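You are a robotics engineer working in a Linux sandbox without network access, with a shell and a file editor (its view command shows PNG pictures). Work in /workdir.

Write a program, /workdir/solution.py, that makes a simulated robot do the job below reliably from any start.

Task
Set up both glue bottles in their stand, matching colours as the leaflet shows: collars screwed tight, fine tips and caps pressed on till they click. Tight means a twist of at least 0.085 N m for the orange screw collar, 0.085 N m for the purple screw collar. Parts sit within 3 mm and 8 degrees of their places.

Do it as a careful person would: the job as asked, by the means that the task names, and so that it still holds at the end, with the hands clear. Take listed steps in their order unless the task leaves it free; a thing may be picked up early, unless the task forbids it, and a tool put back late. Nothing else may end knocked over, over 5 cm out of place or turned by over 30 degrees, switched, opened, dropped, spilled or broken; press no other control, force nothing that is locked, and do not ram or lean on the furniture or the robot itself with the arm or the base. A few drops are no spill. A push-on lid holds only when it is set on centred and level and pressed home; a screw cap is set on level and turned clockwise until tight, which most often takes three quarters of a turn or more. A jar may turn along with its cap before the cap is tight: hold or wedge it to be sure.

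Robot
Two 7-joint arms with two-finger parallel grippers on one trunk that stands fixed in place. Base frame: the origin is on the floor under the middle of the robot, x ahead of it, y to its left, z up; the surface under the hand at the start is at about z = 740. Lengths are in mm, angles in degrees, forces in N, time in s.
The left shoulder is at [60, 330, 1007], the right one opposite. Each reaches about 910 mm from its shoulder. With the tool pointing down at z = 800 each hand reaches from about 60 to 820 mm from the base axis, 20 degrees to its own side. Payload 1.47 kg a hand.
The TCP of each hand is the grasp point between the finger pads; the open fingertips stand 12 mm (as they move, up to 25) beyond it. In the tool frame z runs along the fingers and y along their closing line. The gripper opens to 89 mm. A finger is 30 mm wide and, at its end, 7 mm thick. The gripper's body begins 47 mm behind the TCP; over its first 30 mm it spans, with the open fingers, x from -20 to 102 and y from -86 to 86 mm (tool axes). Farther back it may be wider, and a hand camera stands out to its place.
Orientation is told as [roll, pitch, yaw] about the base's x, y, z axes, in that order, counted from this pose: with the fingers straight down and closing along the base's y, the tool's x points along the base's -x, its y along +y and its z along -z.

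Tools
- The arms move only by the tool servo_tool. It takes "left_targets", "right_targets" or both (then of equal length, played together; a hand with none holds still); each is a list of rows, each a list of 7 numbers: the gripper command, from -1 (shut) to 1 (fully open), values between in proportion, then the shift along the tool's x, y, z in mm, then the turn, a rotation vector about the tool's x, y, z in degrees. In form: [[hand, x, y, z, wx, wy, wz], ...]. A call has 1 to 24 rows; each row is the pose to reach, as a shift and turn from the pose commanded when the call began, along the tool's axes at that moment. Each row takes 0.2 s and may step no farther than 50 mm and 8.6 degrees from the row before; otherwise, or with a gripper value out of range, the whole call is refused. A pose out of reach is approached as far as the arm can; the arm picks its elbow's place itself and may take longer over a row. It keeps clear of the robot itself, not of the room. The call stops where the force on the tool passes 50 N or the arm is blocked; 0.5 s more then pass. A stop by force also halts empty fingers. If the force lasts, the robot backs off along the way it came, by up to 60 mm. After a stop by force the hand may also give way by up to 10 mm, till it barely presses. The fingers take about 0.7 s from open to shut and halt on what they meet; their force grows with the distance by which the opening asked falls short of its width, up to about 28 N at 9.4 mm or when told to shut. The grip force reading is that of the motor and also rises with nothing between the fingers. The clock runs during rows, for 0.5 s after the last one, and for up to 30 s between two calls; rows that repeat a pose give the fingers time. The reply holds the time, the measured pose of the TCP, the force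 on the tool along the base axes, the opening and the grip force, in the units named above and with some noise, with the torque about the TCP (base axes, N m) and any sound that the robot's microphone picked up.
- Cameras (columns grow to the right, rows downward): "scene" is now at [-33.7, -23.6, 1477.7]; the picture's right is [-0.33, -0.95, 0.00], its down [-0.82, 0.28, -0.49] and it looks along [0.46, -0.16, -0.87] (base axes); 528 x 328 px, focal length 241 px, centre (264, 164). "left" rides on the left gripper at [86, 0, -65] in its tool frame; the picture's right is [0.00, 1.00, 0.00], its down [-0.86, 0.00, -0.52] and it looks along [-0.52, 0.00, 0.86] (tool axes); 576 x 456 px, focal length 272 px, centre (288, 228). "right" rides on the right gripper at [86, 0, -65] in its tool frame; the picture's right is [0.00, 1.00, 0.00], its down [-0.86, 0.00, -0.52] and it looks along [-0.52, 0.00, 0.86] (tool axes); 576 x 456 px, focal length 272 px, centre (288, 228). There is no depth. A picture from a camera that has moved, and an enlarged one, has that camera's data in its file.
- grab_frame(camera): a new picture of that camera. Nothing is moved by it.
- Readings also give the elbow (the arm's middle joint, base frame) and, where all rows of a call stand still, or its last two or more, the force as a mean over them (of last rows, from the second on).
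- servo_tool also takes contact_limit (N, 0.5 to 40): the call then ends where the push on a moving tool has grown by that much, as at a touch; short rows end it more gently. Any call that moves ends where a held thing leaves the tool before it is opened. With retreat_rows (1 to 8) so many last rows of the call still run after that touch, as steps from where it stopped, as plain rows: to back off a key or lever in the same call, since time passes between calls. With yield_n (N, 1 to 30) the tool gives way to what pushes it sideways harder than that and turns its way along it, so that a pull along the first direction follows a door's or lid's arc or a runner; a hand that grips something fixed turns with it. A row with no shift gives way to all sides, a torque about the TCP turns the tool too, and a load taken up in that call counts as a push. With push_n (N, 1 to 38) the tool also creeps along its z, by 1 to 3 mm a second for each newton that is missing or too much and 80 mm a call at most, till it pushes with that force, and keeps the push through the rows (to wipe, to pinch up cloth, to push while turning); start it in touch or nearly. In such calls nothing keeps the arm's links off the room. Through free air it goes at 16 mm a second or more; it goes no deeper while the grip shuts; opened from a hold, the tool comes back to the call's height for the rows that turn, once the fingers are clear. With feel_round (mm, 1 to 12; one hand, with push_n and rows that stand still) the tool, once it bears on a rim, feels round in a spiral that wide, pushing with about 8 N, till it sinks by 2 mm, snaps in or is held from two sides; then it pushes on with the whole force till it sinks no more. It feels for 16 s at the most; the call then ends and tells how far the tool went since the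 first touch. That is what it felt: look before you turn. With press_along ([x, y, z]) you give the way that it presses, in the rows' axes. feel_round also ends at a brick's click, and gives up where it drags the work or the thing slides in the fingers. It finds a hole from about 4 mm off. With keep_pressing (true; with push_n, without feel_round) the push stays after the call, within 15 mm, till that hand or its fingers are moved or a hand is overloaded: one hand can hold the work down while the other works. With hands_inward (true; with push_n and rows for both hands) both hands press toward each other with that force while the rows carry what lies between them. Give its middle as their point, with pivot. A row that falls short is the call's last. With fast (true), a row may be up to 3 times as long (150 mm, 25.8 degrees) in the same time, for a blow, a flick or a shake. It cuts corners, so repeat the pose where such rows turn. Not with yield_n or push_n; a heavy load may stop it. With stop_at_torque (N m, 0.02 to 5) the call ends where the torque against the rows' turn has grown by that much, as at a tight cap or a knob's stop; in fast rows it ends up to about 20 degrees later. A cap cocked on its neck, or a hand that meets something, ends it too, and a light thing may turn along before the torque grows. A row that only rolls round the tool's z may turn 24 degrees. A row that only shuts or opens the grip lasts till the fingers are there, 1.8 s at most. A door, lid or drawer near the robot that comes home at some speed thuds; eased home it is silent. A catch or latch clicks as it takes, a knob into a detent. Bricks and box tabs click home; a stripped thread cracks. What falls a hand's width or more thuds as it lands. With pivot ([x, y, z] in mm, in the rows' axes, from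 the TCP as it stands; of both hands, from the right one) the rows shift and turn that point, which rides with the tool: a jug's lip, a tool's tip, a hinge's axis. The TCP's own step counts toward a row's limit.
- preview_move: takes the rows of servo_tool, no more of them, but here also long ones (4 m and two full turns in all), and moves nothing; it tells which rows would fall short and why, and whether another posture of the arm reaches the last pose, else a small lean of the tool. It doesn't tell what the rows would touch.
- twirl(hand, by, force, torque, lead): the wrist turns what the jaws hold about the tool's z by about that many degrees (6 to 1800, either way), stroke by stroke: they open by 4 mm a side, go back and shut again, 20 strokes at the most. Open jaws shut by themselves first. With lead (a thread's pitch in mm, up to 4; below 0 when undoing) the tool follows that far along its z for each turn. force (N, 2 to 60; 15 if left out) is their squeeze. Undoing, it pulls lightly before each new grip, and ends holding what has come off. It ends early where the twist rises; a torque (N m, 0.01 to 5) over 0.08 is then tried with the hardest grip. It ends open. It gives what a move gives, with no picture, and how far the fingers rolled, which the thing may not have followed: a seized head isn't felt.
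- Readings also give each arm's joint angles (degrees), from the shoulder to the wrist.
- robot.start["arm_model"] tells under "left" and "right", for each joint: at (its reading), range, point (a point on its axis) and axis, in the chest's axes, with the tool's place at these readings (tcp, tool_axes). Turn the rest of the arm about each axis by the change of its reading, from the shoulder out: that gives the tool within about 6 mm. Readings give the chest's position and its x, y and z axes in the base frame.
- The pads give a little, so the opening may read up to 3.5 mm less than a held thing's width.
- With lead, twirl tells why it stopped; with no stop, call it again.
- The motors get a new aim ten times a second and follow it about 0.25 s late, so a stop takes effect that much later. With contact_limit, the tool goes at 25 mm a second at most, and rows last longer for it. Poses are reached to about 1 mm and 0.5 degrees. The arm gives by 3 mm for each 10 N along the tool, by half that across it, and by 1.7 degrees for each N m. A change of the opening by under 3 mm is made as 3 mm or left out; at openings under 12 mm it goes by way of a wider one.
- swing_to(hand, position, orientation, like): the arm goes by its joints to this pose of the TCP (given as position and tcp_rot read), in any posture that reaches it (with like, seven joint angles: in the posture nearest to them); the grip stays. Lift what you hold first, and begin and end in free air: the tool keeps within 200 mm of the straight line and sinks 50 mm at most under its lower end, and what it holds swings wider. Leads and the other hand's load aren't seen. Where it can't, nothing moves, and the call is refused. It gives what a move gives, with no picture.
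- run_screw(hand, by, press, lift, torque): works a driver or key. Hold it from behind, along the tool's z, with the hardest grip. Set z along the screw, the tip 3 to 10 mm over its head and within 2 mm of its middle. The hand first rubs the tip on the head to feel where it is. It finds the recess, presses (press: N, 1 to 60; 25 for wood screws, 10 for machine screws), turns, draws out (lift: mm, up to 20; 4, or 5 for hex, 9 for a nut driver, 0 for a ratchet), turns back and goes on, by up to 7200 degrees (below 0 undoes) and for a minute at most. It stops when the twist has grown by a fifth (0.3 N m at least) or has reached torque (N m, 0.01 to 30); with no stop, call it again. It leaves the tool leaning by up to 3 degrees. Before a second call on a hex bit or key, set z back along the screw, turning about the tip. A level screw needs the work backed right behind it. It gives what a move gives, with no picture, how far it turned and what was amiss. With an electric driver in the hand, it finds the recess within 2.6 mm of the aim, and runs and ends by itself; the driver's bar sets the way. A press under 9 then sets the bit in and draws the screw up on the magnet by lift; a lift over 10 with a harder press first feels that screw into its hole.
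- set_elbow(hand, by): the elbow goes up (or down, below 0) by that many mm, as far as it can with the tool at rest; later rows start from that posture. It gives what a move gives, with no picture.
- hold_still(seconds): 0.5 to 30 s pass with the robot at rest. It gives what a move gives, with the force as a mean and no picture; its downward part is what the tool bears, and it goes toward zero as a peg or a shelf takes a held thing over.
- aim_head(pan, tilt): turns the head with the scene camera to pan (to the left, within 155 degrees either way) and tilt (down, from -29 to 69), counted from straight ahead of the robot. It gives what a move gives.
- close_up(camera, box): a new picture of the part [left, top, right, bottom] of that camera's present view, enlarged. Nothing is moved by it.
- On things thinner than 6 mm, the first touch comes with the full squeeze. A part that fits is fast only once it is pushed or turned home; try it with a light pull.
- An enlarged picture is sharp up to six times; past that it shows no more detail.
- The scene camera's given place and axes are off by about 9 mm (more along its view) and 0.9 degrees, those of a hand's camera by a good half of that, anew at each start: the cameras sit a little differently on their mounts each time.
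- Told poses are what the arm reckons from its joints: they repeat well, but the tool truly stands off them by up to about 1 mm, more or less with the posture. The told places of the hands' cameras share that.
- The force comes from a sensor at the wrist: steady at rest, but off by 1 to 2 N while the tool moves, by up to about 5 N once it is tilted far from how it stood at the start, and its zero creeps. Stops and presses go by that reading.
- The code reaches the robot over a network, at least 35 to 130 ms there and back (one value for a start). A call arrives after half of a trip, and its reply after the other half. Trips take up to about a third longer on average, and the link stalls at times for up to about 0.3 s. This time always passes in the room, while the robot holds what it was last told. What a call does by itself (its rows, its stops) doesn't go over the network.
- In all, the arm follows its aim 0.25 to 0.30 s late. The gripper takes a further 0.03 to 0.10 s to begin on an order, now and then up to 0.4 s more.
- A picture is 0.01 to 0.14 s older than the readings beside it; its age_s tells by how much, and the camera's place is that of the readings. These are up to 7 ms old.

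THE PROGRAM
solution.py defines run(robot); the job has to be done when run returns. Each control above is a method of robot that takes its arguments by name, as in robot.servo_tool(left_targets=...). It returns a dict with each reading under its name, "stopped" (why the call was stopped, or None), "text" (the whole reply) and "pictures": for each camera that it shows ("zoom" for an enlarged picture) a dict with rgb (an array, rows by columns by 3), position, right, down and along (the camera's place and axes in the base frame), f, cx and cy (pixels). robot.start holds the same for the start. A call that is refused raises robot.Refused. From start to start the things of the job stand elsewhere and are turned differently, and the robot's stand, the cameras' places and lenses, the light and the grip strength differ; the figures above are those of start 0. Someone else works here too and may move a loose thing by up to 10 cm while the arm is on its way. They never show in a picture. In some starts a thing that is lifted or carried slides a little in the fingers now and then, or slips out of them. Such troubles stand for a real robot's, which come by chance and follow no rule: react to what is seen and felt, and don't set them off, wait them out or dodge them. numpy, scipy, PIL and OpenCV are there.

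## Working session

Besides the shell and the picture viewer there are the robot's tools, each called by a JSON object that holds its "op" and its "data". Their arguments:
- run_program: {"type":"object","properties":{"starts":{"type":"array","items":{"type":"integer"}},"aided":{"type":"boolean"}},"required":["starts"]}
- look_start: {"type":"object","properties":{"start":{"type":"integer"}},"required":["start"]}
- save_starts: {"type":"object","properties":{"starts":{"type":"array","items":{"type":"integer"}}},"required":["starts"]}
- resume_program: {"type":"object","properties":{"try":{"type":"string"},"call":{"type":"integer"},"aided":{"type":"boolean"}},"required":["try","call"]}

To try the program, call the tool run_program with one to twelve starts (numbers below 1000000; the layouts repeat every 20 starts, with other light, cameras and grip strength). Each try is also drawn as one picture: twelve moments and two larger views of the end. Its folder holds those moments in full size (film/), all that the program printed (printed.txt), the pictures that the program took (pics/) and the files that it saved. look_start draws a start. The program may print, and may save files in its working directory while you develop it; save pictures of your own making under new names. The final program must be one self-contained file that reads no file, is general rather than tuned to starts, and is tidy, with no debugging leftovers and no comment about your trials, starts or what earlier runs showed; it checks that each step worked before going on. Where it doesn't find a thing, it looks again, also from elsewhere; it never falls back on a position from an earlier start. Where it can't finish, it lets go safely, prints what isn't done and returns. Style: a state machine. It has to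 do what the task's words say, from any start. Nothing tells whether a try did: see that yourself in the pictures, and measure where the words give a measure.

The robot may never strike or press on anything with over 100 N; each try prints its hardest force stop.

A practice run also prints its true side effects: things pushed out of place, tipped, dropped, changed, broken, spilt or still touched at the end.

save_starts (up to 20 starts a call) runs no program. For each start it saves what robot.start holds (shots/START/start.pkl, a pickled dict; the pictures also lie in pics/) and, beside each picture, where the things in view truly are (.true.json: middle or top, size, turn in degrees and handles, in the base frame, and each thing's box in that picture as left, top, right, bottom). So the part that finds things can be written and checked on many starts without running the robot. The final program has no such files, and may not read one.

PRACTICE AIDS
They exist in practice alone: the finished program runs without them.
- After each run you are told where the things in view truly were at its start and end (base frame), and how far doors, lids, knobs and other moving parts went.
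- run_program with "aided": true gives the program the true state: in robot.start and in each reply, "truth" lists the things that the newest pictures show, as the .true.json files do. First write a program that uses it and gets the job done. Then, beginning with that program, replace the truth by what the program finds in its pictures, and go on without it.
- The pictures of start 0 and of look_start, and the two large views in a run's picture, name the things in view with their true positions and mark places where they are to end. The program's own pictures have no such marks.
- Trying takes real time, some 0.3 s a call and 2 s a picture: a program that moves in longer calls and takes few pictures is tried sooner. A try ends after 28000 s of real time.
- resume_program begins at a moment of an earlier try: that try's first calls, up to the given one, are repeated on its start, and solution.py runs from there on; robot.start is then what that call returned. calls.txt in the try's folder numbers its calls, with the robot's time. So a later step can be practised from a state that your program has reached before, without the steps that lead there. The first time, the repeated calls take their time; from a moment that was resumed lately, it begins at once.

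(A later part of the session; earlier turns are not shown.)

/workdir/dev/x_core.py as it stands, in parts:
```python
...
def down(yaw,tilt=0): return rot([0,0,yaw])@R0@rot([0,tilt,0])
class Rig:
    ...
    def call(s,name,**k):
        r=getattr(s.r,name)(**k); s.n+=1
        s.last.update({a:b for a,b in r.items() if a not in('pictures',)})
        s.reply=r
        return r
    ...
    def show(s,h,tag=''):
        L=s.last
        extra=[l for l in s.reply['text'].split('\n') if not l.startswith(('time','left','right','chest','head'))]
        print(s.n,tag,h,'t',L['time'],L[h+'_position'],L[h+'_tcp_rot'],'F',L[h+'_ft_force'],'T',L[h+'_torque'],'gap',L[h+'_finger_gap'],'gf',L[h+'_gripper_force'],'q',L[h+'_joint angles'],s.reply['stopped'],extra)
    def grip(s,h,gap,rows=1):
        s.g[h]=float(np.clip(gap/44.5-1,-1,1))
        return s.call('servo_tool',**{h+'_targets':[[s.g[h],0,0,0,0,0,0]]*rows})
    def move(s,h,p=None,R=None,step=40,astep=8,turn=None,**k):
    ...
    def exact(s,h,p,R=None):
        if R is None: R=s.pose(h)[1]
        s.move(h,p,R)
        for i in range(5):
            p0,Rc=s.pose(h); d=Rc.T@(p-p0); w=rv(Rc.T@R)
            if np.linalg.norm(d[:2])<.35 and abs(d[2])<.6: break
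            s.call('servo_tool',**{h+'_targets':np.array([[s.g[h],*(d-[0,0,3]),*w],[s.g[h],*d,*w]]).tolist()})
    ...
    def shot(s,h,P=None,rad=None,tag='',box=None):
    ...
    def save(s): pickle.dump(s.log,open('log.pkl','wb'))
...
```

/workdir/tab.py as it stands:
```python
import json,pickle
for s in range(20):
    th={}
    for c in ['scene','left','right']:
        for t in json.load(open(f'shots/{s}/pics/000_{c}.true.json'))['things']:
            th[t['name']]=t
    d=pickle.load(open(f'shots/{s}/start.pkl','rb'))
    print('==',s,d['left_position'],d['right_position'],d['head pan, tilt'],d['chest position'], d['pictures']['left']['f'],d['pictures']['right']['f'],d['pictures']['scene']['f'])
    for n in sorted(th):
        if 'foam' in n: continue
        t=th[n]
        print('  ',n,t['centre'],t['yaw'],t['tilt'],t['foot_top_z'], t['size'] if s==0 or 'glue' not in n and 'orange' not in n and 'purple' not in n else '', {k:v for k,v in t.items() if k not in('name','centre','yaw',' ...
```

```bash
cd /workdir && python tab.py | cut -c1-150 | head -300; cat runs/014_start0/printed.txt | cut -c1-330 | tail -30; tail -8 runs/014_start0/calls.txt | cut -c1-200
```

```text
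== 0 [462.7, 10.7, 1054.6] [458.6, -465.4, 1001.8] [-19.0, 60.6] [0.0, -0.1, 1007.0] 271.6 271.6 240.6
   glue bottle leaflet [712.0, -109.0, 873.0] -92.0 0 [740.0, 1005.0] [420.0, 193.0, 265.0] 
   glue bottle stand [430.0, -70.0, 763.0] -90.0 0 [749.0, 777.0] [150.0, 56.0, 28.0] 
   glue parts board [395.0, -70.0, 749.0] -90.0 0 [740.0, 758.0] [580.0, 260.0, 18.0] 
   orange fine tip [418.0, 109.0, 756.0] 68.0 90 [747.0, 764.0] [14.0, 14.0, 37.0] 
   orange label glue bottle [465.0, -248.0, 787.0] -125.0 0 [749.0, 826.0] [42.0, 25.0, 77.0] 
   orange screw collar [292.0, -2.0, 761.0] -7.0 0 [749.0, 773.0] [25.0, 25.0, 24.0] 
   orange tall cap [393.0, -405.0, 747.0] 104.0 90 [740.0, 755.0] [15.0, 15.0, 33.0] 
   purple label glue bottle [565.0, -231.0, 778.0] -159.0 0 [740.0, 817.0] [42.0, 25.0, 77.0] 
   purple screw collar [325.0, -400.0, 752.0] -55.0 0 [740.0, 764.0] [25.0, 25.0, 24.0] 
   purple tall cap [252.0, 172.0, 752.0] 112.0 109 [737.0, 767.0] [15.0, 15.0, 33.0] 
== 1 [389.8, 39.2, 1098.3] [476.0, -428.7, 1021.4] [-11.4, 56.1] [0.2, 0.1, 1007.0] 271.6 271.6 196.7
   glue bottle stand [480.0, -70.0, 763.0] -90.0 0 [749.0, 777.0]  
   glue parts board [445.0, -70.0, 749.0] -90.0 0 [740.0, 758.0]  
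   orange fine tip [319.0, -116.0, 756.0] -131.0 90 [749.0, 763.0]  
   orange label glue bottle [541.0, -243.0, 787.0] -106.0 0 [749.0, 826.0]  
   orange screw collar [443.0, 68.0, 761.0] 45.0 0 [749.0, 773.0]  
   orange tall cap [491.0, -300.0, 756.0] -167.0 90 [749.0, 764.0]  
   purple fine tip [368.0, -348.0, 756.0] 10.0 90 [749.0, 763.0]  
   purple label glue bottle [533.0, 176.0, 787.0] -34.0 0 [749.0, 826.0]  
   purple screw collar [349.0, -386.0, 752.0] -125.0 0 [740.0, 764.0]  
   purple tall cap [455.0, 165.0, 756.0] 117.0 90 [749.0, 764.0]  
== 2 [374.9, 112.8, 1099.1] [390.1, -248.9, 1059.7] [11.1, 58.0] [-0.0, -0.0, 1007.0] 271.6 271.6 263.4
   glue bottle leaflet [687.0, -38.0, 873.0] -101.0 0 [740.0, 1005.0]  
   glue bottle stand [430.0, 80.0, 763.0] -90.0 0 [749.0, 777.0]  
   glue parts board [395.0, 80.0, 749.0] -90.0 0 [740.0, 758.0]  
   orange fine tip [321.0, 331.0, 756.0] -164.0 90 [749.0, 763.0]  
   orange label glue bottle [493.0, -208.0, 787.0] -176.0 0 [749.0, 826.0]  
   orange screw collar [322.0, -49.0, 761.0] -166.0 0 [749.0, 773.0]  
   orange tall cap [361.0, -237.0, 747.0] -106.0 90 [740.0, 755.0]  
   purple fine tip [288.0, 45.0, 756.0] 137.0 90 [749.0, 763.0]  
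   purple label glue bottle [500.0, 273.0, 787.0] 51.0 0 [749.0, 826.0]  
   purple screw collar [420.0, -97.0, 761.0] -144.0 0 [749.0, 773.0]  
   purple tall cap [271.0, 327.0, 756.0] -90.0 90 [749.0, 764.0]  
== 3 [454.4, 227.2, 1028.8] [425.7, -182.1, 1054.4] [7.8, 56.0] [-0.1, 0.2, 1006.9] 271.6 271.6 261.2
   glue bottle leaflet [755.0, 30.0, 873.0] -95.0 0 [740.0, 1005.0]  
   glue bottle stand [480.0, -20.0, 763.0] -90.0 0 [749.0, 777.0]  
   glue parts board [445.0, -20.0, 749.0] -90.0 0 [740.0, 758.0]  
   orange fine tip [472.0, 245.0, 756.0] -103.0 90 [749.0, 763.0]  
   orange label glue bottle [592.0, -84.0, 778.0] -103.0 0 [740.0, 817.0]  
   orange screw collar [416.0, 336.0, 752.0] 57.0 0 [740.0, 764.0]  
   orange tall cap [446.0, -143.0, 756.0] -78.0 90 [749.0, 764.0]  
   purple fine tip [342.0, -112.0, 756.0] 16.0 90 [749.0, 763.0]  
   purple label glue bottle [563.0, 252.0, 787.0] 65.0 0 [749.0, 826.0]  
   purple screw collar [406.0, -218.0, 761.0] 69.0 0 [749.0, 773.0]  
   purple tall cap [373.0, 168.0, 756.0] -96.0 90 [749.0, 764.0]  
== 4 [453.3, 94.1, 1049.9] [389.4, -250.2, 1099.5] [5.2, 58.8] [0.1, 0.1, 1006.8] 271.6 271.6 220.6
   glue bottle leaflet [754.0, -104.0, 873.0] -98.0 0 [740.0, 1005.0]  
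   glue bottle stand [480.0, -20.0, 763.0] -90.0 0 [749.0, 777.0]  
   glue parts board [445.0, -20.0, 749.0] -90.0 0 [740.0, 758.0]  
   orange fine tip [481.0, 245.0, 756.0] -61.0 90 [749.0, 763.0]  
   orange label glue bottle [614.0, -222.0, 762.0] -102.0 73 [739.0, 785.0]  
   orange screw collar [322.0, 6.0, 761.0] -142.0 0 [749.0, 773.0]  
   orange tall cap [465.0, -143.0, 756.0] 20.0 90 [749.0, 764.0]  
   purple fine tip [345.0, -225.0, 756.0] -5.0 90 [749.0, 763.0]  
   purple label glue bottle [550.0, -65.0, 787.0] -126.0 0 [749.0, 826.0]  
   purple screw collar [294.0, -52.0, 752.0] -41.0 0 [740.0, 764.0]  
   purple tall cap [424.0, 153.0, 756.0] 33.0 90 [749.0, 764.0]  
== 5 [442.9, 297.8, 1032.2] [389.8, -39.5, 1086.0] [10.7, 53.3] [0.2, -0.1, 1007.2] 271.6 271.6 219.6
   glue bottle leaflet [805.0, 210.0, 873.0] -86.0 0 [740.0, 1005.0]  
   glue bottle stand [530.0, 130.0, 763.0] -90.0 0 [749.0, 777.0]  
   glue parts board [495.0, 130.0, 749.0] -90.0 0 [740.0, 758.0]  
   orange fine tip [548.0, 261.0, 756.0] -18.0 90 [747.0, 764.0]  
   orange label glue bottle [674.0, 76.0, 752.0] 103.0 90 [739.0, 766.0]  
   orange screw collar [369.0, 295.0, 761.0] 117.0 0 [749.0, 773.0]  
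   orange tall cap [402.0, -64.0, 756.0] -89.0 90 [747.0, 765.0]  
   purple fine tip [499.0, 278.0, 756.0] -58.0 90 [747.0, 764.0]  
   purple label glue bottle [664.0, 196.0, 752.0] 88.0 90 [739.0, 766.0]  
   purple screw collar [393.0, 226.0, 761.0] -26.0 0 [749.0, 773.0]  
   purple tall cap [345.0, 191.0, 747.0] 168.0 90 [737.0, 758.0]  
== 6 [460.7, 271.6, 1025.8] [364.1, -142.3, 1087.8] [13.5, 54.4] [0.0, 0.0, 1007.0] 271.6 271.6 262.9
   glue bottle stand [530.0, 130.0, 763.0] -90.0 0 [749.0, 777.0]  
   glue parts board [495.0, 130.0, 749.0] -90.0 0 [740.0, 758.0]  
   orange fine tip [395.0, 377.0, 756.0] -48.0 90 [749.0, 763.0]  
   orange label glue bottle [641.0, -72.0, 778.0] -98.0 0 [740.0, 817.0]  
   orange screw collar [399.0, 304.0, 761.0] -143.0 0 [749.0, 773.0]  
   orange tall cap [407.0, -97.0, 756.0] 34.0 90 [749.0, 764.0]  
   purple fine tip [376.0, -106.0, 756.0] -61.0 90 [749.0, 763.0]  
   purple label glue bottle [568.0, 409.0, 787.0] 75.0 0 [749.0, 826.0]  
   purple screw collar [448.0, -222.0, 752.0] 64.0 0 [740.0, 764.0]  
   purple tall cap [386.0, 176.0, 756.0] 41.0 90 [749.0, 764.0]  
== 7 [369.1, 131.3, 1082.9] [426.9, -179.0, 1073.3] [8.6, 57.8] [0.0, -0.0, 1007.1] 271.6 271.6 230.9
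   glue bottle leaflet [703.0, 230.0, 873.0] -89.0 0 [740.0, 1005.0]  
   glue bottle stand [430.0, 130.0, 763.0] -90.0 0 [749.0, 777.0]  
   glue parts board [395.0, 130.0, 749.0] -90.0 0 [740.0, 758.0]  
   orange fine tip [261.0, 262.0, 749.0] -156.0 82 [737.0, 760.0]  
   orange label glue bottle [497.0, -62.0, 787.0] 85.0 0 [749.0, 826.0]  
   orange screw collar [290.0, 110.0, 761.0] 39.0 0 [749.0, 773.0]  
   orange tall cap [315.0, -186.0, 747.0] -133.0 90 [740.0, 755.0]  
   purple fine tip [299.0, -15.0, 756.0] -78.0 90 [747.0, 764.0]  
   purple label glue bottle [513.0, 360.0, 787.0] 2.0 0 [749.0, 826.0]  
   purple screw collar [292.0, -129.0, 761.0] -46.0 0 [749.0, 773.0]  
   purple tall cap [343.0, 348.0, 756.0] -25.0 90 [747.0, 765.0]  
== 8 [452.4, 99.3, 1011.3] [413.1, -208.9, 1090.6] [8.4, 59.2] [0.1, 0.0, 1006.9] 271.6 271.6 235.4
   glue bottle leaflet [689.0, -12.0, 873.0] -99.0 0 [740.0, 1005.0]  
   glue bottle stand [430.0, 80.0, 763.0] -90.0 0 [749.0, 777.0]  
   glue parts board [395.0, 80.0, 749.0] -90.0 0 [740.0, 758.0]  
   orange fine tip [328.0, 304.0, 756.0] 26.0 90 [747.0, 764.0]  
   orange label glue bottle [521.0, -84.0, 787.0] -59.0 0 [749.0, 826.0]  
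   orange screw collar [229.0, 5.0, 752.0] 74.0 0 [740.0, 764.0]  
   orange tall cap [355.0, -111.0, 756.0] -75.0 90 [747.0, 765.0]  
   purple fine tip [320.0, -177.0, 756.0] 16.0 90 [747.0, 764.0]  
   purple label glue bottle [562.0, 255.0, 778.0] -89.0 0 [740.0, 817.0]  
   purple screw collar [294.0, 12.0, 761.0] 119.0 0 [749.0, 773.0]  
   purple tall cap [266.0, 232.0, 756.0] 57.0 90 [747.0, 765.0]  
== 9 [418.7, 197.3, 1089.1] [431.3, -168.7, 1062.9] [-4.5, 52.8] [-0.1, -0.0, 1007.2] 271.6 271.6 229.0
   glue bottle stand [580.0, 30.0, 763.0] -90.0 0 [749.0, 777.0]  
   glue parts board [545.0, 30.0, 749.0] -90.0 0 [740.0, 758.0]  
   orange fine tip [583.0, 315.0, 756.0] -38.0 90 [747.0, 764.0]  
   orange label glue bottle [601.0, -169.0, 787.0] -123.0 0 [749.0, 826.0]  
   orange screw collar [462.0, 296.0, 761.0] -36.0 0 [749.0, 773.0]  
   orange tall cap [554.0, -240.0, 756.0] -15.0 90 [747.0, 765.0]  
   purple fine tip [425.0, -67.0, 756.0] -52.0 90 [747.0, 764.0]  
   purple label glue bottle [670.0, -91.0, 787.0] 11.0 0 [749.0, 826.0]  
   purple screw collar [511.0, -250.0, 761.0] 60.0 0 [749.0, 773.0]  
   purple tall cap [477.0, 232.0, 756.0] -91.0 90 [747.0, 765.0]  
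== 10 [385.0, 68.8, 1069.1] [388.2, -252.0, 1097.5] [-5.4, 56.0] [-0.0, 0.1, 1007.0] 271.6 271.6 199.0
   glue bottle stand [530.0, 30.0, 763.0] -90.0 0 [749.0, 777.0]  
   glue parts board [495.0, 30.0, 749.0] -90.0 0 [740.0, 758.0]  
   orange fine tip [405.0, 161.0, 756.0] -131.0 90 [749.0, 763.0]  
   orange label glue bottle [578.0, -176.0, 787.0] 60.0 0 [749.0, 826.0]  
   orange screw collar [372.0, 84.0, 761.0] -143.0 0 [749.0, 773.0]  
   orange tall cap [495.0, -132.0, 756.0] 80.0 90 [749.0, 764.0]  
   purple fine tip [424.0, -263.0, 749.0] -138.0 81 [737.0, 761.0]  
   purple label glue bottle [603.0, 227.0, 787.0] 150.0 0 [749.0, 826.0]  
   purple screw collar [498.0, -174.0, 761.0] -136.0 0 [749.0, 773.0]  
   purple tall cap [394.0, 287.0, 756.0] 73.0 90 [749.0, 764.0]  
== 11 [386.0, 255.6, 1056.4] [449.7, -109.5, 994.3] [5.0, 56.1] [0.1, -0.0, 1007.1] 271.6 271.6 228.2
   glue bottle leaflet [770.0, 32.0, 873.0] -105.0 0 [740.0, 1005.0]  
   glue bottle stand [480.0, 80.0, 763.0] -90.0 0 [749.0, 777.0]  
   glue parts board [445.0, 80.0, 749.0] -90.0 0 [740.0, 758.0]  
   orange fine tip [324.0, 272.0, 756.0] 139.0 90 [749.0, 763.0]  
   orange label glue bottle [567.0, 76.0, 787.0] -60.0 0 [749.0, 826.0]  
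   orange screw collar [456.0, 346.0, 761.0] -23.0 0 [749.0, 773.0]  
   orange tall cap [359.0, -75.0, 756.0] 102.0 90 [749.0, 764.0]  
   purple fine tip [439.0, -112.0, 756.0] -2.0 90 [749.0, 763.0]  
   purple label glue bottle [567.0, 232.0, 787.0] -1.0 0 [749.0, 826.0]  
   purple screw collar [337.0, -208.0, 761.0] 13.0 0 [749.0, 773.0]  
   purple tall cap [337.0, 154.0, 756.0] 124.0 90 [749.0, 764.0]  
== 12 [445.6, 125.0, 1002.4] [403.2, -282.0, 1102.9] [-3.4, 55.4] [0.1, -0.0, 1007.1] 271.6 271.6 230.4
   glue bottle leaflet [790.0, 39.0, 873.0] -87.0 0 [740.0, 1005.0]  
   glue bottle stand [530.0, -20.0, 763.0] -90.0 0 [749.0, 777.0]  
   glue parts board [495.0, -20.0, 749.0] -90.0 0 [740.0, 758.0]  
   orange fine tip [453.0, 258.0, 756.0] -49.0 90 [747.0, 764.0]  
   orange label glue bottle [646.0, 2.0, 778.0] 79.0 0 [740.0, 817.0]  
   orange screw collar [509.0, -183.0, 761.0] -11.0 0 [749.0, 773.0]  
   orange tall cap [330.0, -40.0, 747.0] -51.0 90 [737.0, 758.0]  
   purple fine tip [447.0, -208.0, 756.0] -35.0 90 [747.0, 764.0]  
   purple label glue bottle [624.0, 78.0, 787.0] 24.0 0 [749.0, 826.0]  
   purple screw collar [406.0, -196.0, 761.0] -131.0 0 [749.0, 773.0]  
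   purple tall cap [381.0, 217.0, 756.0] 13.0 90 [747.0, 765.0]  
== 13 [439.2, 145.3, 1038.5] [398.7, -235.0, 1056.6] [-1.1, 58.4] [0.1, -0.0, 1007.0] 271.6 271.6 267.7
   glue bottle leaflet [708.0, 41.0, 873.0] -93.0 0 [740.0, 1005.0]  
   glue bottle stand [430.0, 30.0, 763.0] -90.0 0 [749.0, 777.0]  
   glue parts board [395.0, 30.0, 749.0] -90.0 0 [740.0, 758.0]  
   orange fine tip [260.0, 161.0, 756.0] -173.0 90 [749.0, 763.0]  
   orange label glue bottle [505.0, -230.0, 787.0] -38.0 0 [749.0, 826.0]  
   orange screw collar [399.0, 369.0, 752.0] 177.0 0 [740.0, 764.0]  
   orange tall cap [316.0, -96.0, 756.0] 104.0 90 [749.0, 764.0]  
   purple fine tip [400.0, -170.0, 756.0] 108.0 90 [749.0, 763.0]  
   purple label glue bottle [561.0, -83.0, 778.0] -61.0 0 [740.0, 817.0]  
   purple screw collar [341.0, -319.0, 752.0] -151.0 0 [740.0, 764.0]  
   purple tall cap [318.0, 288.0, 756.0] 26.0 90 [749.0, 764.0]  
== 14 [435.6, 155.9, 1031.4] [419.2, -195.9, 1058.3] [-1.3, 52.7] [0.0, 0.2, 1007.0] 271.6 271.6 244.1
   glue bottle stand [580.0, -20.0, 763.0] -90.0 0 [749.0, 777.0]  
   glue parts board [545.0, -20.0, 749.0] -90.0 0 [740.0, 758.0]  
   orange fine tip [560.0, 184.0, 756.0] -155.0 90 [749.0, 763.0]  
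   orange label glue bottle [652.0, -135.0, 787.0] 18.0 0 [749.0, 826.0]  
   orange screw collar [454.0, 174.0, 761.0] 88.0 0 [749.0, 773.0]  
   orange tall cap [511.0, -222.0, 756.0] 78.0 90 [749.0, 764.0]  
   purple fine tip [398.0, 150.0, 748.0] 180.0 115 [734.0, 762.0]  
   purple label glue bottle [662.0, 125.0, 787.0] 154.0 0 [749.0, 826.0]  
   purple screw collar [403.0, -162.0, 756.0] -59.0 27 [738.0, 775.0]  
   purple tall cap [432.0, 72.0, 756.0] -154.0 90 [749.0, 764.0]  
== 15 [433.6, 417.8, 1043.8] [457.9, -70.4, 1031.7] [18.0, 57.4] [0.0, 0.1, 1007.2] 271.6 271.6 217.1
   glue bottle leaflet [718.0, 233.0, 873.0] -91.0 0 [740.0, 1005.0]  
   glue bottle stand [480.0, 130.0, 763.0] -90.0 0 [749.0, 777.0]  
   glue parts board [445.0, 130.0, 749.0] -90.0 0 [740.0, 758.0]  
   orange fine tip [333.0, 394.0, 756.0] 15.0 90 [749.0, 763.0]  
   orange label glue bottle [546.0, 145.0, 787.0] -23.0 0 [749.0, 826.0]  
   orange screw collar [438.0, 345.0, 761.0] -14.0 0 [749.0, 773.0]  
   orange tall cap [251.0, 153.0, 747.0] 152.0 90 [739.0, 756.0]  
   purple fine tip [417.0, -121.0, 756.0] -16.0 90 [749.0, 763.0]  
   purple label glue bottle [545.0, 211.0, 787.0] 108.0 0 [749.0, 826.0]  
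   purple screw collar [347.0, -22.0, 761.0] -161.0 0 [749.0, 773.0]  
   purple tall cap [371.0, 340.0, 756.0] 28.0 90 [749.0, 764.0]  
== 16 [413.1, 208.2, 1084.5] [379.3, -98.3, 1086.6] [2.0, 57.2] [0.1, -0.1, 1007.0] 271.6 271.6 202.4
   glue bottle stand [480.0, 30.0, 763.0] -90.0 0 [749.0, 777.0]  
   glue parts board [445.0, 30.0, 749.0] -90.0 0 [740.0, 758.0]  
   orange fine tip [432.0, 288.0, 756.0] -23.0 90 [749.0, 763.0]  
   orange label glue bottle [570.0, -69.0, 787.0] -134.0 0 [749.0, 826.0]  
   orange screw collar [440.0, 231.0, 761.0] -37.0 0 [749.0, 773.0]  
   orange tall cap [356.0, -202.0, 756.0] 9.0 90 [749.0, 764.0]  
   purple fine tip [445.0, 188.0, 756.0] -129.0 90 [749.0, 763.0]  
   purple label glue bottle [529.0, 302.0, 787.0] -174.0 0 [749.0, 826.0]  
   purple screw collar [301.0, 46.0, 756.0] -74.0 24 [739.0, 773.0]  
   purple tall cap [363.0, 297.0, 756.0] -42.0 90 [749.0, 764.0]  
== 17 [433.9, 162.6, 1004.7] [355.8, -163.7, 1102.3] [3.5, 52.3] [0.1, 0.0, 1007.0] 271.6 271.6 215.4
   glue bottle stand [580.0, -20.0, 763.0] -90.0 0 [749.0, 777.0]  
   glue parts board [545.0, -20.0, 749.0] -90.0 0 [740.0, 758.0]  
   orange fine tip [395.0, -29.0, 745.0] 176.0 102 [731.0, 758.0]  
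   orange label glue bottle [658.0, -60.0, 787.0] 180.0 0 [749.0, 826.0]  
   orange screw collar [455.0, 114.0, 761.0] 178.0 0 [749.0, 773.0]  
   orange tall cap [424.0, -242.0, 756.0] 50.0 90 [747.0, 765.0]  
   purple fine tip [533.0, 145.0, 756.0] 73.0 90 [747.0, 764.0]  
   purple label glue bottle [650.0, 296.0, 778.0] 63.0 0 [740.0, 817.0]  
   purple screw collar [400.0, -131.0, 752.0] 70.0 0 [740.0, 764.0]  
   purple tall cap [461.0, 254.0, 756.0] -70.0 90 [747.0, 765.0]  
== 18 [436.6, 153.9, 1019.2] [594.7, -232.1, 993.8] [11.5, 53.6] [0.0, -0.1, 1006.8] 271.6 271.6 196.2
   glue bottle leaflet [813.0, 63.0, 873.0] -98.0 0 [740.0, 1005.0]  
   glue bottle stand [530.0, 30.0, 763.0] -90.0 0 [749.0, 777.0]  
   glue parts board [495.0, 30.0, 749.0] -90.0 0 [740.0, 758.0]  
   orange fine tip [432.0, 341.0, 747.0] -105.0 90 [740.0, 754.0]  
   orange label glue bottle [594.0, -106.0, 787.0] 133.0 0 [749.0, 826.0]  
   orange screw collar [375.0, 39.0, 761.0] 86.0 0 [749.0, 773.0]  
   orange tall cap [404.0, -108.0, 756.0] -20.0 90 [747.0, 765.0]  
   purple fine tip [362.0, 102.0, 749.0] 114.0 82 [737.0, 761.0]  
   purple label glue bottle [600.0, 242.0, 787.0] 2.0 0 [749.0, 826.0]  
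   purple screw collar [527.0, -145.0, 761.0] 172.0 0 [749.0, 773.0]  
   purple tall cap [439.0, 179.0, 756.0] -70.0 90 [747.0, 765.0]  
== 19 [462.6, 1.7, 1100.3] [429.7, -392.9, 1093.1] [-8.9, 60.1] [0.1, -0.0, 1007.1] 271.6 271.6 257.5
   glue bottle leaflet [674.0, -12.0, 873.0] -97.0 0 [740.0, 1005.0]  
   glue bottle stand [430.0, -20.0, 763.0] -90.0 0 [749.0, 777.0]  
   glue parts board [395.0, -20.0, 749.0] -90.0 0 [740.0, 758.0]  
   orange fine tip [413.0, 232.0, 756.0] -160.0 90 [749.0, 763.0]  
   orange label glue bottle [509.0, -158.0, 787.0] 162.0 0 [749.0, 826.0]  
   orange screw collar [282.0, -20.0, 761.0] 29.0 0 [749.0, 773.0]  
   orange tall cap [213.0, -149.0, 747.0] 141.0 90 [737.0, 758.0]  
   purple fine tip [397.0, -335.0, 747.0] 168.0 90 [740.0, 754.0]  
   purple label glue bottle [506.0, 115.0, 787.0] -29.0 0 [749.0, 826.0]  
   purple screw collar [278.0, -135.0, 761.0] 66.0 0 [749.0, 773.0]  
   purple tall cap [411.0, 164.0, 756.0] 1.0 90 [749.0, 764.0]  
11 at left t 335.7 [393.5, 118.6, 775.0] [0.0, -0.3, -21.6] F [-0.1, 0.3, -0.2] T [-0.06, 0.0, 0.0] gap 28.0 gf 0.1 q [56.7, 8.5, -23.4, 144.9, 7.1, 27.2, -174.4] None []
[-7.41  0.37 19.34]
12 shut left t 336.7 [393.4, 118.7, 775.1] [0.0, -0.3, -21.8] F [-0.1, 0.2, -0.1] T [-0.05, 0.0, 0.0] gap 12.8 gf 27.7 q [56.6, 8.5, -23.4, 144.9, 7.1, 27.2, -174.6] None []
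21 present left t 350.0 [298.5, -0.6, 878.1] [0.3, -45.2, -90.1] F [-0.2, 0.4, -0.3] T [-0.07, -0.02, 0.01] gap 12.8 gf 27.8 q [46.8, -13.7, -0.1, 156.1, 88.0, 28.9, 58.7] None []
23 near right t 353.1 [298.3, -88.7, 938.7] [0.0, -45.2, 89.9] F [0.1, 0.2, 0.2] T [-0.05, 0.0, 0.0] gap 24.4 gf 0.0 q [34.8, -38.2, -8.2, 165.5, 54.8, 43.2, 78.9] None []
every row is in reach
26 near right t 354.0 [298.4, -67.4, 917.1] [0.3, -44.8, 89.8] F [0.5, 0.2, 0.2] T [-0.05, 0.04, 0.05] gap 24.4 gf 0.0 q [39.8, -31.6, -7.0, 164.5, 62.7, 37.4, 74.3] None []
33 near right t 359.8 [297.7, -52.6, 901.6] [0.1, -45.2, 89.9] F [0.0, 0.3, 0.1] T [-0.04, 0.0, -0.01] gap 24.4 gf 0.0 q [43.3, -26.7, -6.6, 163.4, 70.4, 34.0, 68.8] None []
35 there right t 361.5 [298.6, -45.3, 896.6] [-0.4, -44.6, 90.3] F [0.0, -0.2, 0.1] T [0.01, -0.01, 0.0] gap 24.4 gf 0.2 q [44.4, -24.5, -5.7, 162.4, 72.7, 32.4, 67.6] None []
35  left t 361.5 [298.5, -0.7, 878.2] [0.3, -45.2, -90.1] F [-0.3, 0.1, -0.1] T [-0.03, -0.03, 0.02] gap 12.8 gf 27.8 q [46.8, -13.7, 0.0, 156.1, 88.0, 28.9, 58.7] None []
[298.34 -46.31 895.95]
38 shut right t 362.6 [298.4, -45.8, 896.4] [-0.4, -44.5, 90.3] F [0.1, -1.0, -0.2] T [0.02, -0.01, 0.02] gap 8.8 gf 28.2 q [44.4, -24.6, -5.7, 162.5, 72.6, 32.4, 67.6] None []
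38  left t 362.6 [298.6, -0.3, 878.1] [0.2, -45.2, -90.1] F [-0.1, 1.2, 0.1] T [-0.06, 0.0, 0.0] gap 12.8 gf 27.3 q [46.7, -13.7, -0.1, 156.2, 87.9, 29.0, 58.8] None []
39 released right t 363.7 [298.4, -45.6, 896.5] [-0.4, -44.6, 90.3] F [0.3, 0.0, -0.2] T [0.02, 0.03, 0.02] gap 8.8 gf 28.0 q [44.4, -24.6, -5.7, 162.5, 72.7, 32.4, 67.6] None []
   T [('orange label', [430.0, -30.0, 793.0], -100.0, 0), ('orange screw', [430.0, -30.0, 832.0], -24.0, 0), ('orange fine ', [299.0, -32.0, 883.0], 65.0, 45)]
206 361.5 s close_up
207 361.6 s close_up
208 362.6 s servo_tool
209 363.7 s servo_tool
210 364.7 s servo_tool
211 364.7 s close_up
212 364.8 s close_up
213 364.8 s grab_frame
```

View /workdir/start0/pics/000_scene.png

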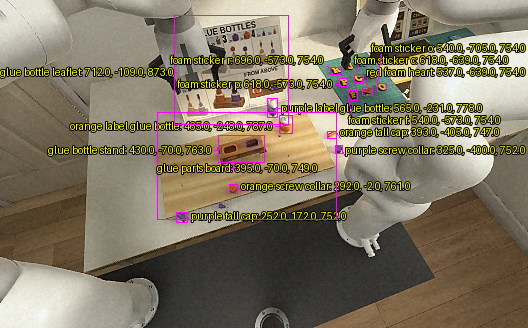

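```bash
cd /workdir && cat > dev/e9.py <<'EOF'
def run(robot):
    g=Rig(robot); g.g['left']=28/44.5-1; g.g['right']=-1
    try: go(g)
    finally: g.save()
def tr(g,word):
    r=g.call('grab_frame',camera='scene')
    print('   T',[(t['name'][:12],t['centre'],t['yaw'],t['tilt']) for t in r['truth'] if any(w in t['name'] for w in word)])
def go(g):
    h='right'; W=['orange label','orange screw','orange fine']
    g.move('left',[350,250,960],down(-90,0))
    R=down(90,0)
    g.move(h,[330,-60,940],R)
    P=np.array([429.6,-31,0])
    g.exact(h,P+[0,0,900],R); g.show(h,'above'); tr(g,W)
    g.shot(h,P+[0,0,850],35,tag='above')
    g.exact(h,P+[0,0,886],R); g.show(h,'above'); tr(g,W)
    g.shot(h,P+[0,0,850],35,tag='above')
    g.move(h,P+[0,0,868],R,step=1,contact_limit=3); g.show(h,'touch'); print(g.reply['text']); tr(g,W)
    g.shot(h,P+[0,0,845],35,tag='touch')
    for f in (5,10,15,20,25,30):
        g.call('servo_tool',right_targets=[[-1,0,0,0,0,0,0]]*5,push_n=f); g.show(h,'push%d'%f); tr(g,W)
        if 'click' in g.reply['text']: print(g.reply['text']); print({k:v for k,v in g.reply.items() if k not in('text','pictures','truth')}); break
    g.shot(h,P+[0,0,845],35,tag='pushed')
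    g.grip(h,24); g.move(h,P+[0,0,930]); tr(g,W)
    g.shot(h,P+[0,0,845],35,tag='done')
EOF
cat dev/x_core.py dev/e9.py > solution.py
```

```text
(no output)
```

{"op": "resume_program", "data": {"try": "014_start0", "call": 210, "aided": true}}

```text
start 0: the program ran to its end; ended at 389 s after 31 calls; force stops 0; side effects: none; picture: runs/015_start0/film.png
truly, at the start (base frame, mm): orange label glue bottle middle [465.0, -248.0, 787.0], turned -125.0 degrees; purple label glue bottle middle [565.0, -231.0, 778.0], turned -159.0 degrees; orange screw collar middle [292.0, -2.0, 761.0], turned -7.0 degrees; orange fine tip middle [418.0, 109.0, 756.0], turned 68.0 degrees; orange tall cap middle [393.0, -405.0, 747.0], turned 104.0 degrees; purple screw collar middle [325.0, -400.0, 752.0], turned -55.0 degrees; purple tall cap middle [252.0, 172.0, 752.0], turned 112.0 degrees; foam sticker f middle [540.0, -573.0, 754.0], turned -90.0 degrees; glue bottle stand middle [430.0, -70.0, 763.0], turned -90.0 degrees; red foam heart middle [537.0, -639.0, 754.0], turned -90.0 degrees; foam sticker p middle [618.0, -573.0, 754.0], turned -90.0 degrees; glue parts board middle [395.0, -70.0, 749.0], turned -90.0 degrees; foam sticker c middle [618.0, -639.0, 754.0], turned -90.0 degrees; foam sticker o middle [540.0, -705.0, 754.0], turned -90.0 degrees; glue bottle leaflet middle [712.0, -109.0, 873.0], turned -92.0 degrees; foam sticker r middle [696.0, -573.0, 754.0], turned -90.0 degrees
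truly, at the end (base frame, mm): orange label glue bottle middle [431.0, -30.0, 793.0], turned -95.0 degrees; purple label glue bottle middle [565.0, -231.0, 778.0], turned -159.0 degrees; orange screw collar middle [431.0, -30.0, 832.0], turned -20.0 degrees; orange fine tip middle [431.0, -26.0, 858.0], turned 73.0 degrees; orange tall cap middle [393.0, -405.0, 747.0], turned 104.0 degrees; purple screw collar middle [325.0, -400.0, 752.0], turned -55.0 degrees; purple fine tip middle [244.0, 38.0, 747.0], turned -116.0 degrees; purple tall cap middle [251.0, 175.0, 751.0], turned 102.0 degrees; glue bottle stand middle [430.0, -69.0, 763.0], turned -91.0 degrees; glue parts board middle [395.0, -70.0, 749.0], turned -90.0 degrees; glue bottle leaflet middle [712.0, -109.0, 873.0], turned -92.0 degrees
9.0, 60.6]
stopped in row 9 (right hand): the force on the tool changed by as much as was asked; the commanded pose now lies on the row's line, as far along as the tool got
   T [('orange label', [430.0, -30.0, 794.0], -97.0, 0), ('orange screw', [430.0, -30.0, 832.0], -21.0, 0), ('orange fine ', [430.0, -29.0, 862.0], 72.0, 2)]
15 push5 right t 377.8 [430.1, -30.5, 880.1] [0.1, 0.0, 89.9] F [0.0, 0.1, 4.6] T [0.0, 0.01, -0.01] gap 8.8 gf 27.7 q [19.3, 7.9, 20.2, 123.1, -3.4, 49.6, 131.5] None []
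   T [('orange label', [430.0, -29.0, 793.0], -97.0, 0), ('orange screw', [430.0, -29.0, 832.0], -21.0, 0), ('orange fine ', [430.0, -29.0, 861.0], 72.0, 1)]
17 push10 right t 379.5 [430.7, -29.6, 879.0] [-0.1, -0.1, 89.9] F [-0.7, -0.9, 10.0] T [-0.08, 0.0, 0.0] gap 8.8 gf 27.9 q [19.4, 8.1, 20.1, 123.1, -3.7, 49.2, 131.8] None []
   T [('orange label', [431.0, -29.0, 793.0], -97.0, 1), ('orange screw', [431.0, -29.0, 832.0], -21.0, 1), ('orange fine ', [431.0, -28.0, 860.0], 72.0, 1)]
19 push15 right t 381.1 [432.2, -29.2, 878.5] [-0.2, -0.1, 89.9] F [-1.2, -1.7, 14.6] T [-0.11, 0.05, -0.01] gap 8.8 gf 28.2 q [19.4, 8.3, 20.1, 123.0, -3.8, 49.0, 131.8] None []
   T [('orange label', [431.0, -28.0, 793.0], -97.0, 1), ('orange screw', [432.0, -28.0, 832.0], -21.0, 1), ('orange fine ', [432.0, -28.0, 860.0], 72.0, 1)]
21 push20 right t 382.8 [432.5, -28.0, 876.4] [-0.4, -0.3, 89.9] F [-1.5, -1.0, 18.7] T [-0.1, 0.09, -0.01] gap 8.8 gf 28.3 q [19.4, 8.6, 20.1, 123.1, -3.9, 48.5, 131.9] None []
   T [('orange label', [431.0, -29.0, 793.0], -97.0, 1), ('orange screw', [432.0, -29.0, 831.0], -21.0, 1), ('orange fine ', [433.0, -26.0, 858.0], 72.0, 9)]
23 push25 right t 384.4 [432.7, -26.8, 874.2] [-0.6, -0.6, 90.1] F [-2.4, -1.3, 23.7] T [-0.06, 0.05, 0.0] gap 8.8 gf 28.8 q [19.5, 8.8, 20.1, 123.4, -4.0, 47.6, 131.9] None []
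   T [('orange label', [432.0, -29.0, 793.0], -96.0, 2), ('orange screw', [433.0, -30.0, 831.0], -21.0, 2), ('orange fine ', [434.0, -24.0, 857.0], 72.0, 19)]
25 push30 right t 386.1 [433.2, -26.5, 874.0] [-0.8, -0.5, 90.0] F [-3.6, -2.4, 30.7] T [-0.19, 0.13, -0.01] gap 8.8 gf 27.8 q [19.6, 8.9, 20.0, 123.4, -4.2, 47.5, 132.1] None []
   T [('orange label', [432.0, -29.0, 793.0], -96.0, 2), ('orange screw', [433.0, -29.0, 831.0], -20.0, 2), ('orange fine ', [434.0, -24.0, 856.0], 72.0, 19)]
   T [('orange label', [431.0, -30.0, 793.0], -95.0, 0), ('orange screw', [431.0, -30.0, 832.0], -20.0, 0), ('orange fine ', [431.0, -26.0, 858.0], 73.0, 11)]
```

```bash
cd /workdir && cat runs/015_start0/printed.txt | cut -c1-300 | head -30; ls runs/015_start0/pics | tail -40; python - <<'EOF'
import pickle,cv2,numpy as np
L=pickle.load(open('runs/015_start0/log.pkl','rb'))
ims=[e['pic']['rgb'][...,::-1] for e in L]
ims.append(ims[0]*0)
cv2.imwrite('v/a.png',np.vstack([np.hstack(ims[:3]),np.hstack(ims[3:6])]))
EOF
```

```text
4 above right t 370.8 [429.7, -31.0, 900.4] [-0.1, 0.0, 90.2] F [0.1, 0.2, 0.2] T [-0.03, 0.0, -0.01] gap 8.8 gf 27.9 q [19.0, 5.8, 20.4, 122.0, -2.6, 52.6, 130.7] None []
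   T [('orange label', [430.0, -30.0, 793.0], -100.0, 0), ('orange screw', [430.0, -30.0, 832.0], -24.0, 0), ('orange fine ', [430.0, -30.0, 882.0], 72.0, 1)]
9 above right t 373.7 [429.5, -30.8, 885.4] [-0.1, 0.3, 89.9] F [-0.1, 0.4, 0.3] T [-0.07, -0.03, 0.0] gap 8.8 gf 28.1 q [19.3, 7.2, 20.3, 122.9, -3.6, 50.4, 131.8] None []
   T [('orange label', [430.0, -30.0, 793.0], -100.0, 0), ('orange screw', [430.0, -30.0, 832.0], -24.0, 0), ('orange fine ', [430.0, -30.0, 867.0], 72.0, 1)]
12 touch right t 376.1 [429.9, -30.9, 880.4] [0.3, 0.1, 89.9] F [0.0, -0.2, 0.3] T [0.04, -0.01, -0.01] gap 8.8 gf 28.0 q [19.2, 7.9, 20.2, 123.0, -3.4, 49.9, 131.5] stopped in row 9 (right hand): the force on the tool changed by as much as was asked; the commanded pose now lies on the row's line, a
time: 376.1
left_position: [349.7, 249.2, 961.2]
left_tcp_rot: [0.1, 0.2, -89.9]
left_ft_force: [-0.3, 0.3, -0.1]
left_torque: [-0.06, -0.03, 0.0]
left_finger_gap: 27.6
left_gripper_force: 0.1
left_joint angles: [9.6, -33.9, 5.4, 148.3, 3.1, 65.5, 102.9]
left_elbow: [-58.8, 344.9, 1279.1]
right_position: [429.9, -30.9, 880.4]
right_tcp_rot: [0.3, 0.1, 89.9]
right_ft_force: [0.0, -0.2, 0.3]
right_torque: [0.04, -0.01, -0.01]
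right_finger_gap: 8.8
right_gripper_force: 28.0
right_joint angles: [19.2, 7.9, 20.2, 123.0, -3.4, 49.9, 131.5]
right_elbow: [138.1, -282.9, 1290.2]
right joints allow a turn about the tool's z of: [40.0, -310.0]
chest position: [0.0, -0.1, 1007.0]
chest axes: [[1.0, 0.0, 0.0], [0.0, 1.0, 0.0], [0.0, 0.0, 1.0]]
head pan, tilt: [-19.0, 60.6]
stopped in row 9 (right hand): the force on the tool changed by as much as was asked; the commanded pose now lies on the row's line, as far along as the tool got
   T [('orange label', [430.0, -30.0, 794.0], -97.0, 0), ('orange screw', [430.0, -30.0, 832.0], -21.0, 0), ('orange fine ', [430.0, -29.0, 862.0], 72.0, 2)]
15 push5 right t 377.8 [430.1, -30.5, 880.1] [0.1, 0.0, 89.9] F [0.0, 0.1, 4.6] T [0.0, 0.01, -0.01] gap 8.8 gf 27.7 q [19.3, 7.9, 20.2, 123.1, -3.4, 49.6, 131.5] None []
   T [('orange label', [430.0, -29.0, 793.0], -97.0, 0), ('orange screw', [430.0, -29.0, 832.0], -21.0, 0), ('orange fine ', [430.0, -29.0, 861.0], 72.0, 1)]
248_scene.json
248_scene.png
249_zoom.json
249_zoom.png
253_scene.json
253_scene.png
254_zoom.json
254_zoom.png
256_scene.json
256_scene.png
257_zoom.json
257_zoom.png
259_scene.json
259_scene.png
261_scene.json
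261_scene.png
263_scene.json
263_scene.png
265_scene.json
265_scene.png
267_scene.json
267_scene.png
269_scene.json
269_scene.png
270_zoom.json
270_zoom.png
273_scene.json
273_scene.png
274_zoom.json
274_zoom.png
```

View /workdir/v/a.png

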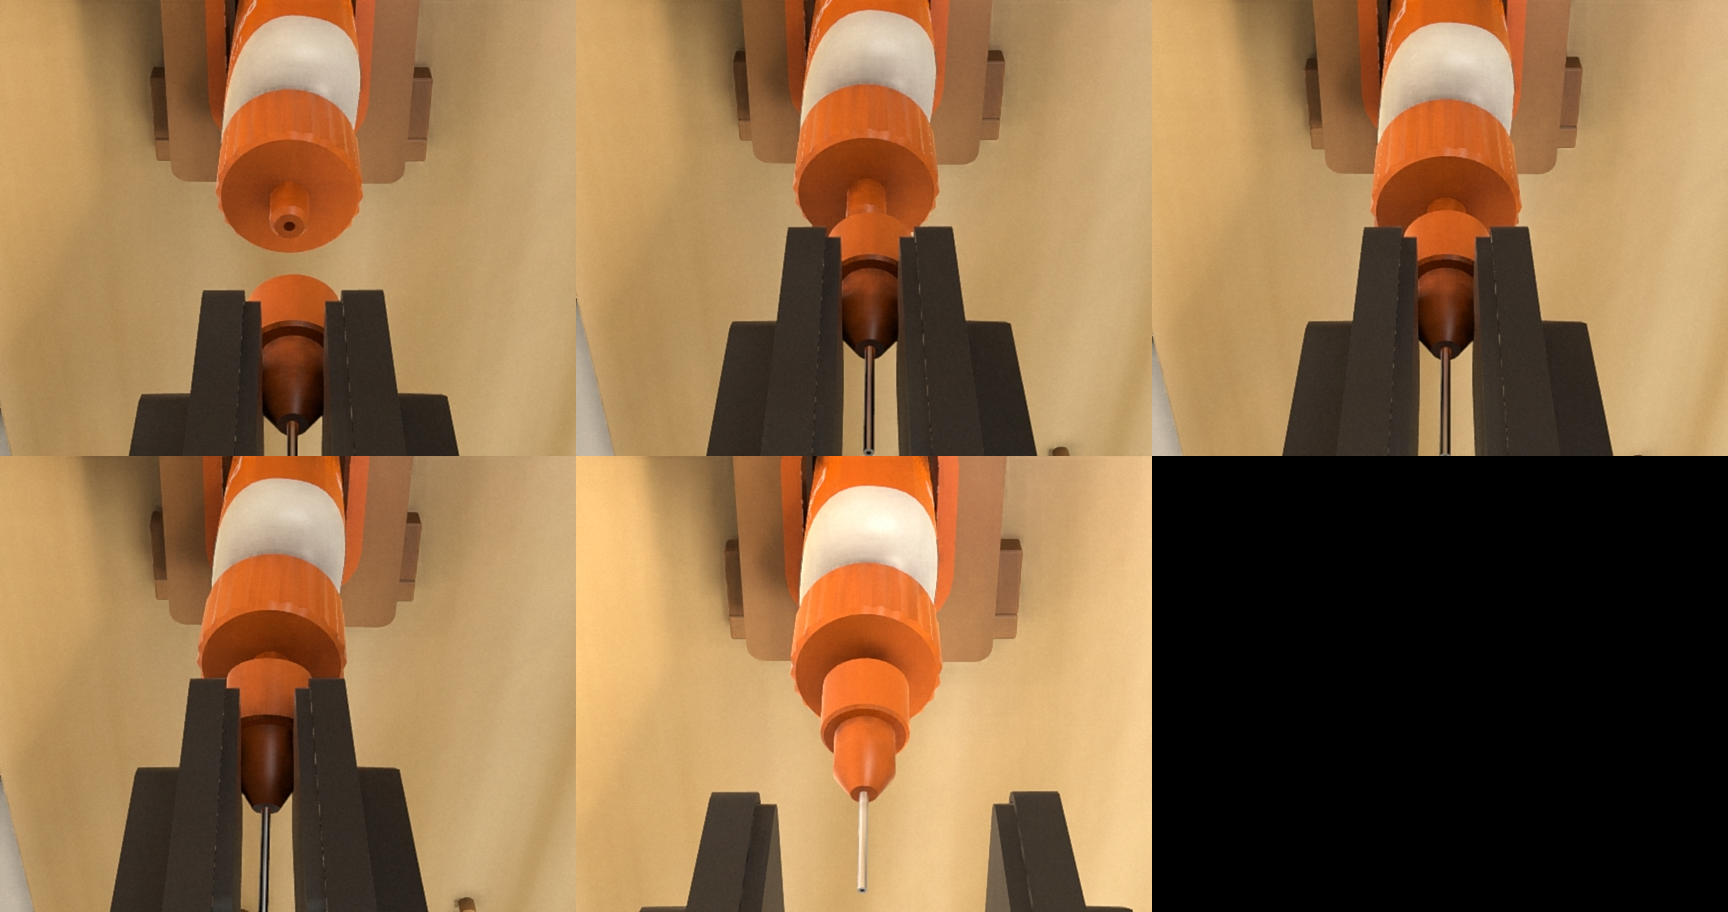

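```bash
cd /workdir && tail -32 runs/015_start0/calls.txt | head -16; cat > dev/e9.py <<'EOF'
def run(robot):
    g=Rig(robot); g.g['left']=28/44.5-1; g.g['right']=-1
    try: go(g)
    finally: g.save()
def tr(g,word):
    r=g.call('grab_frame',camera='scene')
    print('   T',[(t['name'][:12],t['centre'],t['yaw'],t['tilt']) for t in r['truth'] if any(w in t['name'] for w in word)])
def go(g):
    h='right'; W=['orange label','orange screw','orange fine']
    R=down(90,0)
    P=np.array([429.6,-31.3,0])
    g.exact(h,P+[0,0,886],R); g.show(h,'above'); tr(g,W)
    for i in range(14):
        g.call('servo_tool',right_targets=[[-1,0,0,1.5,0,0,0]]*2); g.show(h,'step%d'%i); t=g.reply['text']; k={k:v for k,v in g.reply.items() if k not in('text','pictures','truth')}; F=g.last['right_ft_force'][2]
        if i%2: tr(g,W)
        if 'click' in t: print(t); print(k)
        if F>36: break
    g.shot(h,P+[0,0,845],35,tag='pushed')
    g.grip(h,24); g.move(h,P+[0,0,930]); tr(g,W)
    g.shot(h,P+[0,0,845],35,tag='done')
EOF
cat dev/x_core.py dev/e9.py > solution.py
```

```text
210 364.7 s servo_tool
211 366.6 s servo_tool
212 368.4 s servo_tool
213 369.8 s servo_tool
214 370.8 s servo_tool
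215 370.8 s grab_frame
216 370.9 s close_up
217 371.7 s servo_tool
218 372.7 s servo_tool
219 373.7 s servo_tool
220 373.7 s grab_frame
221 373.8 s close_up
222 376.1 s servo_tool
223 376.2 s grab_frame
224 376.2 s close_up
225 377.8 s servo_tool
```

{"op": "resume_program", "data": {"try": "015_start0", "call": 214, "aided": true}}

```text
start 0: the program ran to its end; ended at 393 s after 32 calls; force stops 0; side effects: none; picture: runs/016_start0/film.png
truly, at the start (base frame, mm): orange label glue bottle middle [465.0, -248.0, 787.0], turned -125.0 degrees; purple label glue bottle middle [565.0, -231.0, 778.0], turned -159.0 degrees; orange screw collar middle [292.0, -2.0, 761.0], turned -7.0 degrees; orange fine tip middle [418.0, 109.0, 756.0], turned 68.0 degrees; orange tall cap middle [393.0, -405.0, 747.0], turned 104.0 degrees; purple screw collar middle [325.0, -400.0, 752.0], turned -55.0 degrees; purple tall cap middle [252.0, 172.0, 752.0], turned 112.0 degrees; foam sticker f middle [540.0, -573.0, 754.0], turned -90.0 degrees; glue bottle stand middle [430.0, -70.0, 763.0], turned -90.0 degrees; red foam heart middle [537.0, -639.0, 754.0], turned -90.0 degrees; foam sticker p middle [618.0, -573.0, 754.0], turned -90.0 degrees; glue parts board middle [395.0, -70.0, 749.0], turned -90.0 degrees; foam sticker c middle [618.0, -639.0, 754.0], turned -90.0 degrees; foam sticker o middle [540.0, -705.0, 754.0], turned -90.0 degrees; glue bottle leaflet middle [712.0, -109.0, 873.0], turned -92.0 degrees; foam sticker r middle [696.0, -573.0, 754.0], turned -90.0 degrees
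truly, at the end (base frame, mm): orange label glue bottle middle [430.0, -28.0, 793.0], turned -99.0 degrees; purple label glue bottle middle [565.0, -231.0, 778.0], turned -159.0 degrees; orange screw collar middle [430.0, -28.0, 832.0], turned -23.0 degrees; orange fine tip middle [431.0, -27.0, 859.0], turned 72.0 degrees; orange tall cap middle [393.0, -405.0, 747.0], turned 104.0 degrees; purple screw collar middle [325.0, -400.0, 752.0], turned -55.0 degrees; purple fine tip middle [244.0, 38.0, 747.0], turned -116.0 degrees; purple tall cap middle [250.0, 175.0, 751.0], turned 102.0 degrees; glue bottle stand middle [430.0, -69.0, 763.0], turned -91.0 degrees; glue parts board middle [395.0, -70.0, 749.0], turned -90.0 degrees; glue bottle leaflet middle [712.0, -109.0, 873.0], turned -92.0 degrees
0, 879.8] [0.1, 0.1, 89.9] F [-0.3, -0.3, 5.9] T [-0.05, -0.03, -0.01] gap 8.8 gf 28.0 q [19.3, 8.0, 20.1, 123.1, -3.6, 49.7, 131.6] None []
   T [('orange label', [430.0, -30.0, 793.0], -99.0, 0), ('orange screw', [430.0, -30.0, 832.0], -23.0, 0), ('orange fine ', [431.0, -30.0, 861.0], 72.0, 1)]
16 step6 right t 382.7 [430.0, -31.0, 879.4] [0.1, 0.0, 89.9] F [0.1, 0.0, 6.8] T [-0.04, -0.02, -0.01] gap 8.8 gf 28.1 q [19.3, 7.9, 20.1, 123.2, -3.6, 49.5, 131.6] None []
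17 step7 right t 383.7 [430.3, -31.0, 879.0] [0.0, 0.0, 89.9] F [-0.3, -0.5, 9.2] T [-0.03, -0.01, 0.0] gap 8.8 gf 27.8 q [19.3, 8.0, 20.1, 123.2, -3.6, 49.3, 131.7] None []
   T [('orange label', [430.0, -30.0, 793.0], -99.0, 0), ('orange screw', [431.0, -29.0, 832.0], -23.0, 0), ('orange fine ', [431.0, -30.0, 860.0], 72.0, 1)]
19 step8 right t 384.8 [430.5, -30.8, 878.8] [0.0, 0.0, 89.9] F [-0.5, -0.9, 10.5] T [-0.03, 0.0, -0.01] gap 8.8 gf 27.5 q [19.3, 8.0, 20.1, 123.2, -3.7, 49.3, 131.7] None []
20 step9 right t 385.8 [431.4, -30.2, 878.5] [-0.1, 0.0, 89.9] F [-1.2, -1.7, 13.8] T [-0.07, 0.04, -0.01] gap 8.8 gf 27.6 q [19.3, 8.2, 20.1, 123.1, -3.8, 49.2, 131.8] None []
   T [('orange label', [431.0, -29.0, 793.0], -99.0, 1), ('orange screw', [431.0, -29.0, 831.0], -23.0, 1), ('orange fine ', [432.0, -29.0, 860.0], 72.0, 1)]
22 step10 right t 386.8 [431.7, -30.2, 878.4] [-0.1, -0.1, 89.9] F [-1.7, -1.5, 15.5] T [-0.08, 0.07, 0.0] gap 8.8 gf 27.9 q [19.3, 8.2, 20.1, 123.1, -3.8, 49.1, 131.7] None []
23 step11 right t 387.8 [431.5, -29.9, 878.2] [-0.2, -0.1, 89.9] F [-1.5, -2.1, 17.0] T [-0.08, 0.05, -0.01] gap 8.8 gf 27.9 q [19.4, 8.2, 20.1, 123.2, -3.8, 49.0, 131.8] None []
   T [('orange label', [431.0, -29.0, 793.0], -99.0, 1), ('orange screw', [432.0, -28.0, 831.0], -23.0, 1), ('orange fine ', [432.0, -29.0, 860.0], 72.0, 1)]
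25 step12 right t 388.9 [432.0, -28.9, 878.0] [-0.3, -0.1, 89.9] F [-1.6, -2.0, 19.5] T [-0.12, 0.08, 0.0] gap 8.8 gf 28.0 q [19.4, 8.3, 20.1, 123.1, -3.9, 48.8, 131.9] None []
26 step13 right t 389.9 [432.2, -28.9, 876.6] [-0.4, -0.2, 89.9] F [-1.8, -1.8, 20.4] T [-0.1, 0.07, -0.01] gap 8.8 gf 28.0 q [19.4, 8.4, 20.1, 123.2, -3.9, 48.5, 131.9] None []
   T [('orange label', [431.0, -28.0, 793.0], -99.0, 1), ('orange screw', [432.0, -28.0, 831.0], -23.0, 1), ('orange fine ', [433.0, -27.0, 859.0], 72.0, 4)]
   T [('orange label', [430.0, -28.0, 793.0], -99.0, 0), ('orange screw', [430.0, -28.0, 832.0], -23.0, 0), ('orange fine ', [431.0, -27.0, 859.0], 72.0, 3)]
```

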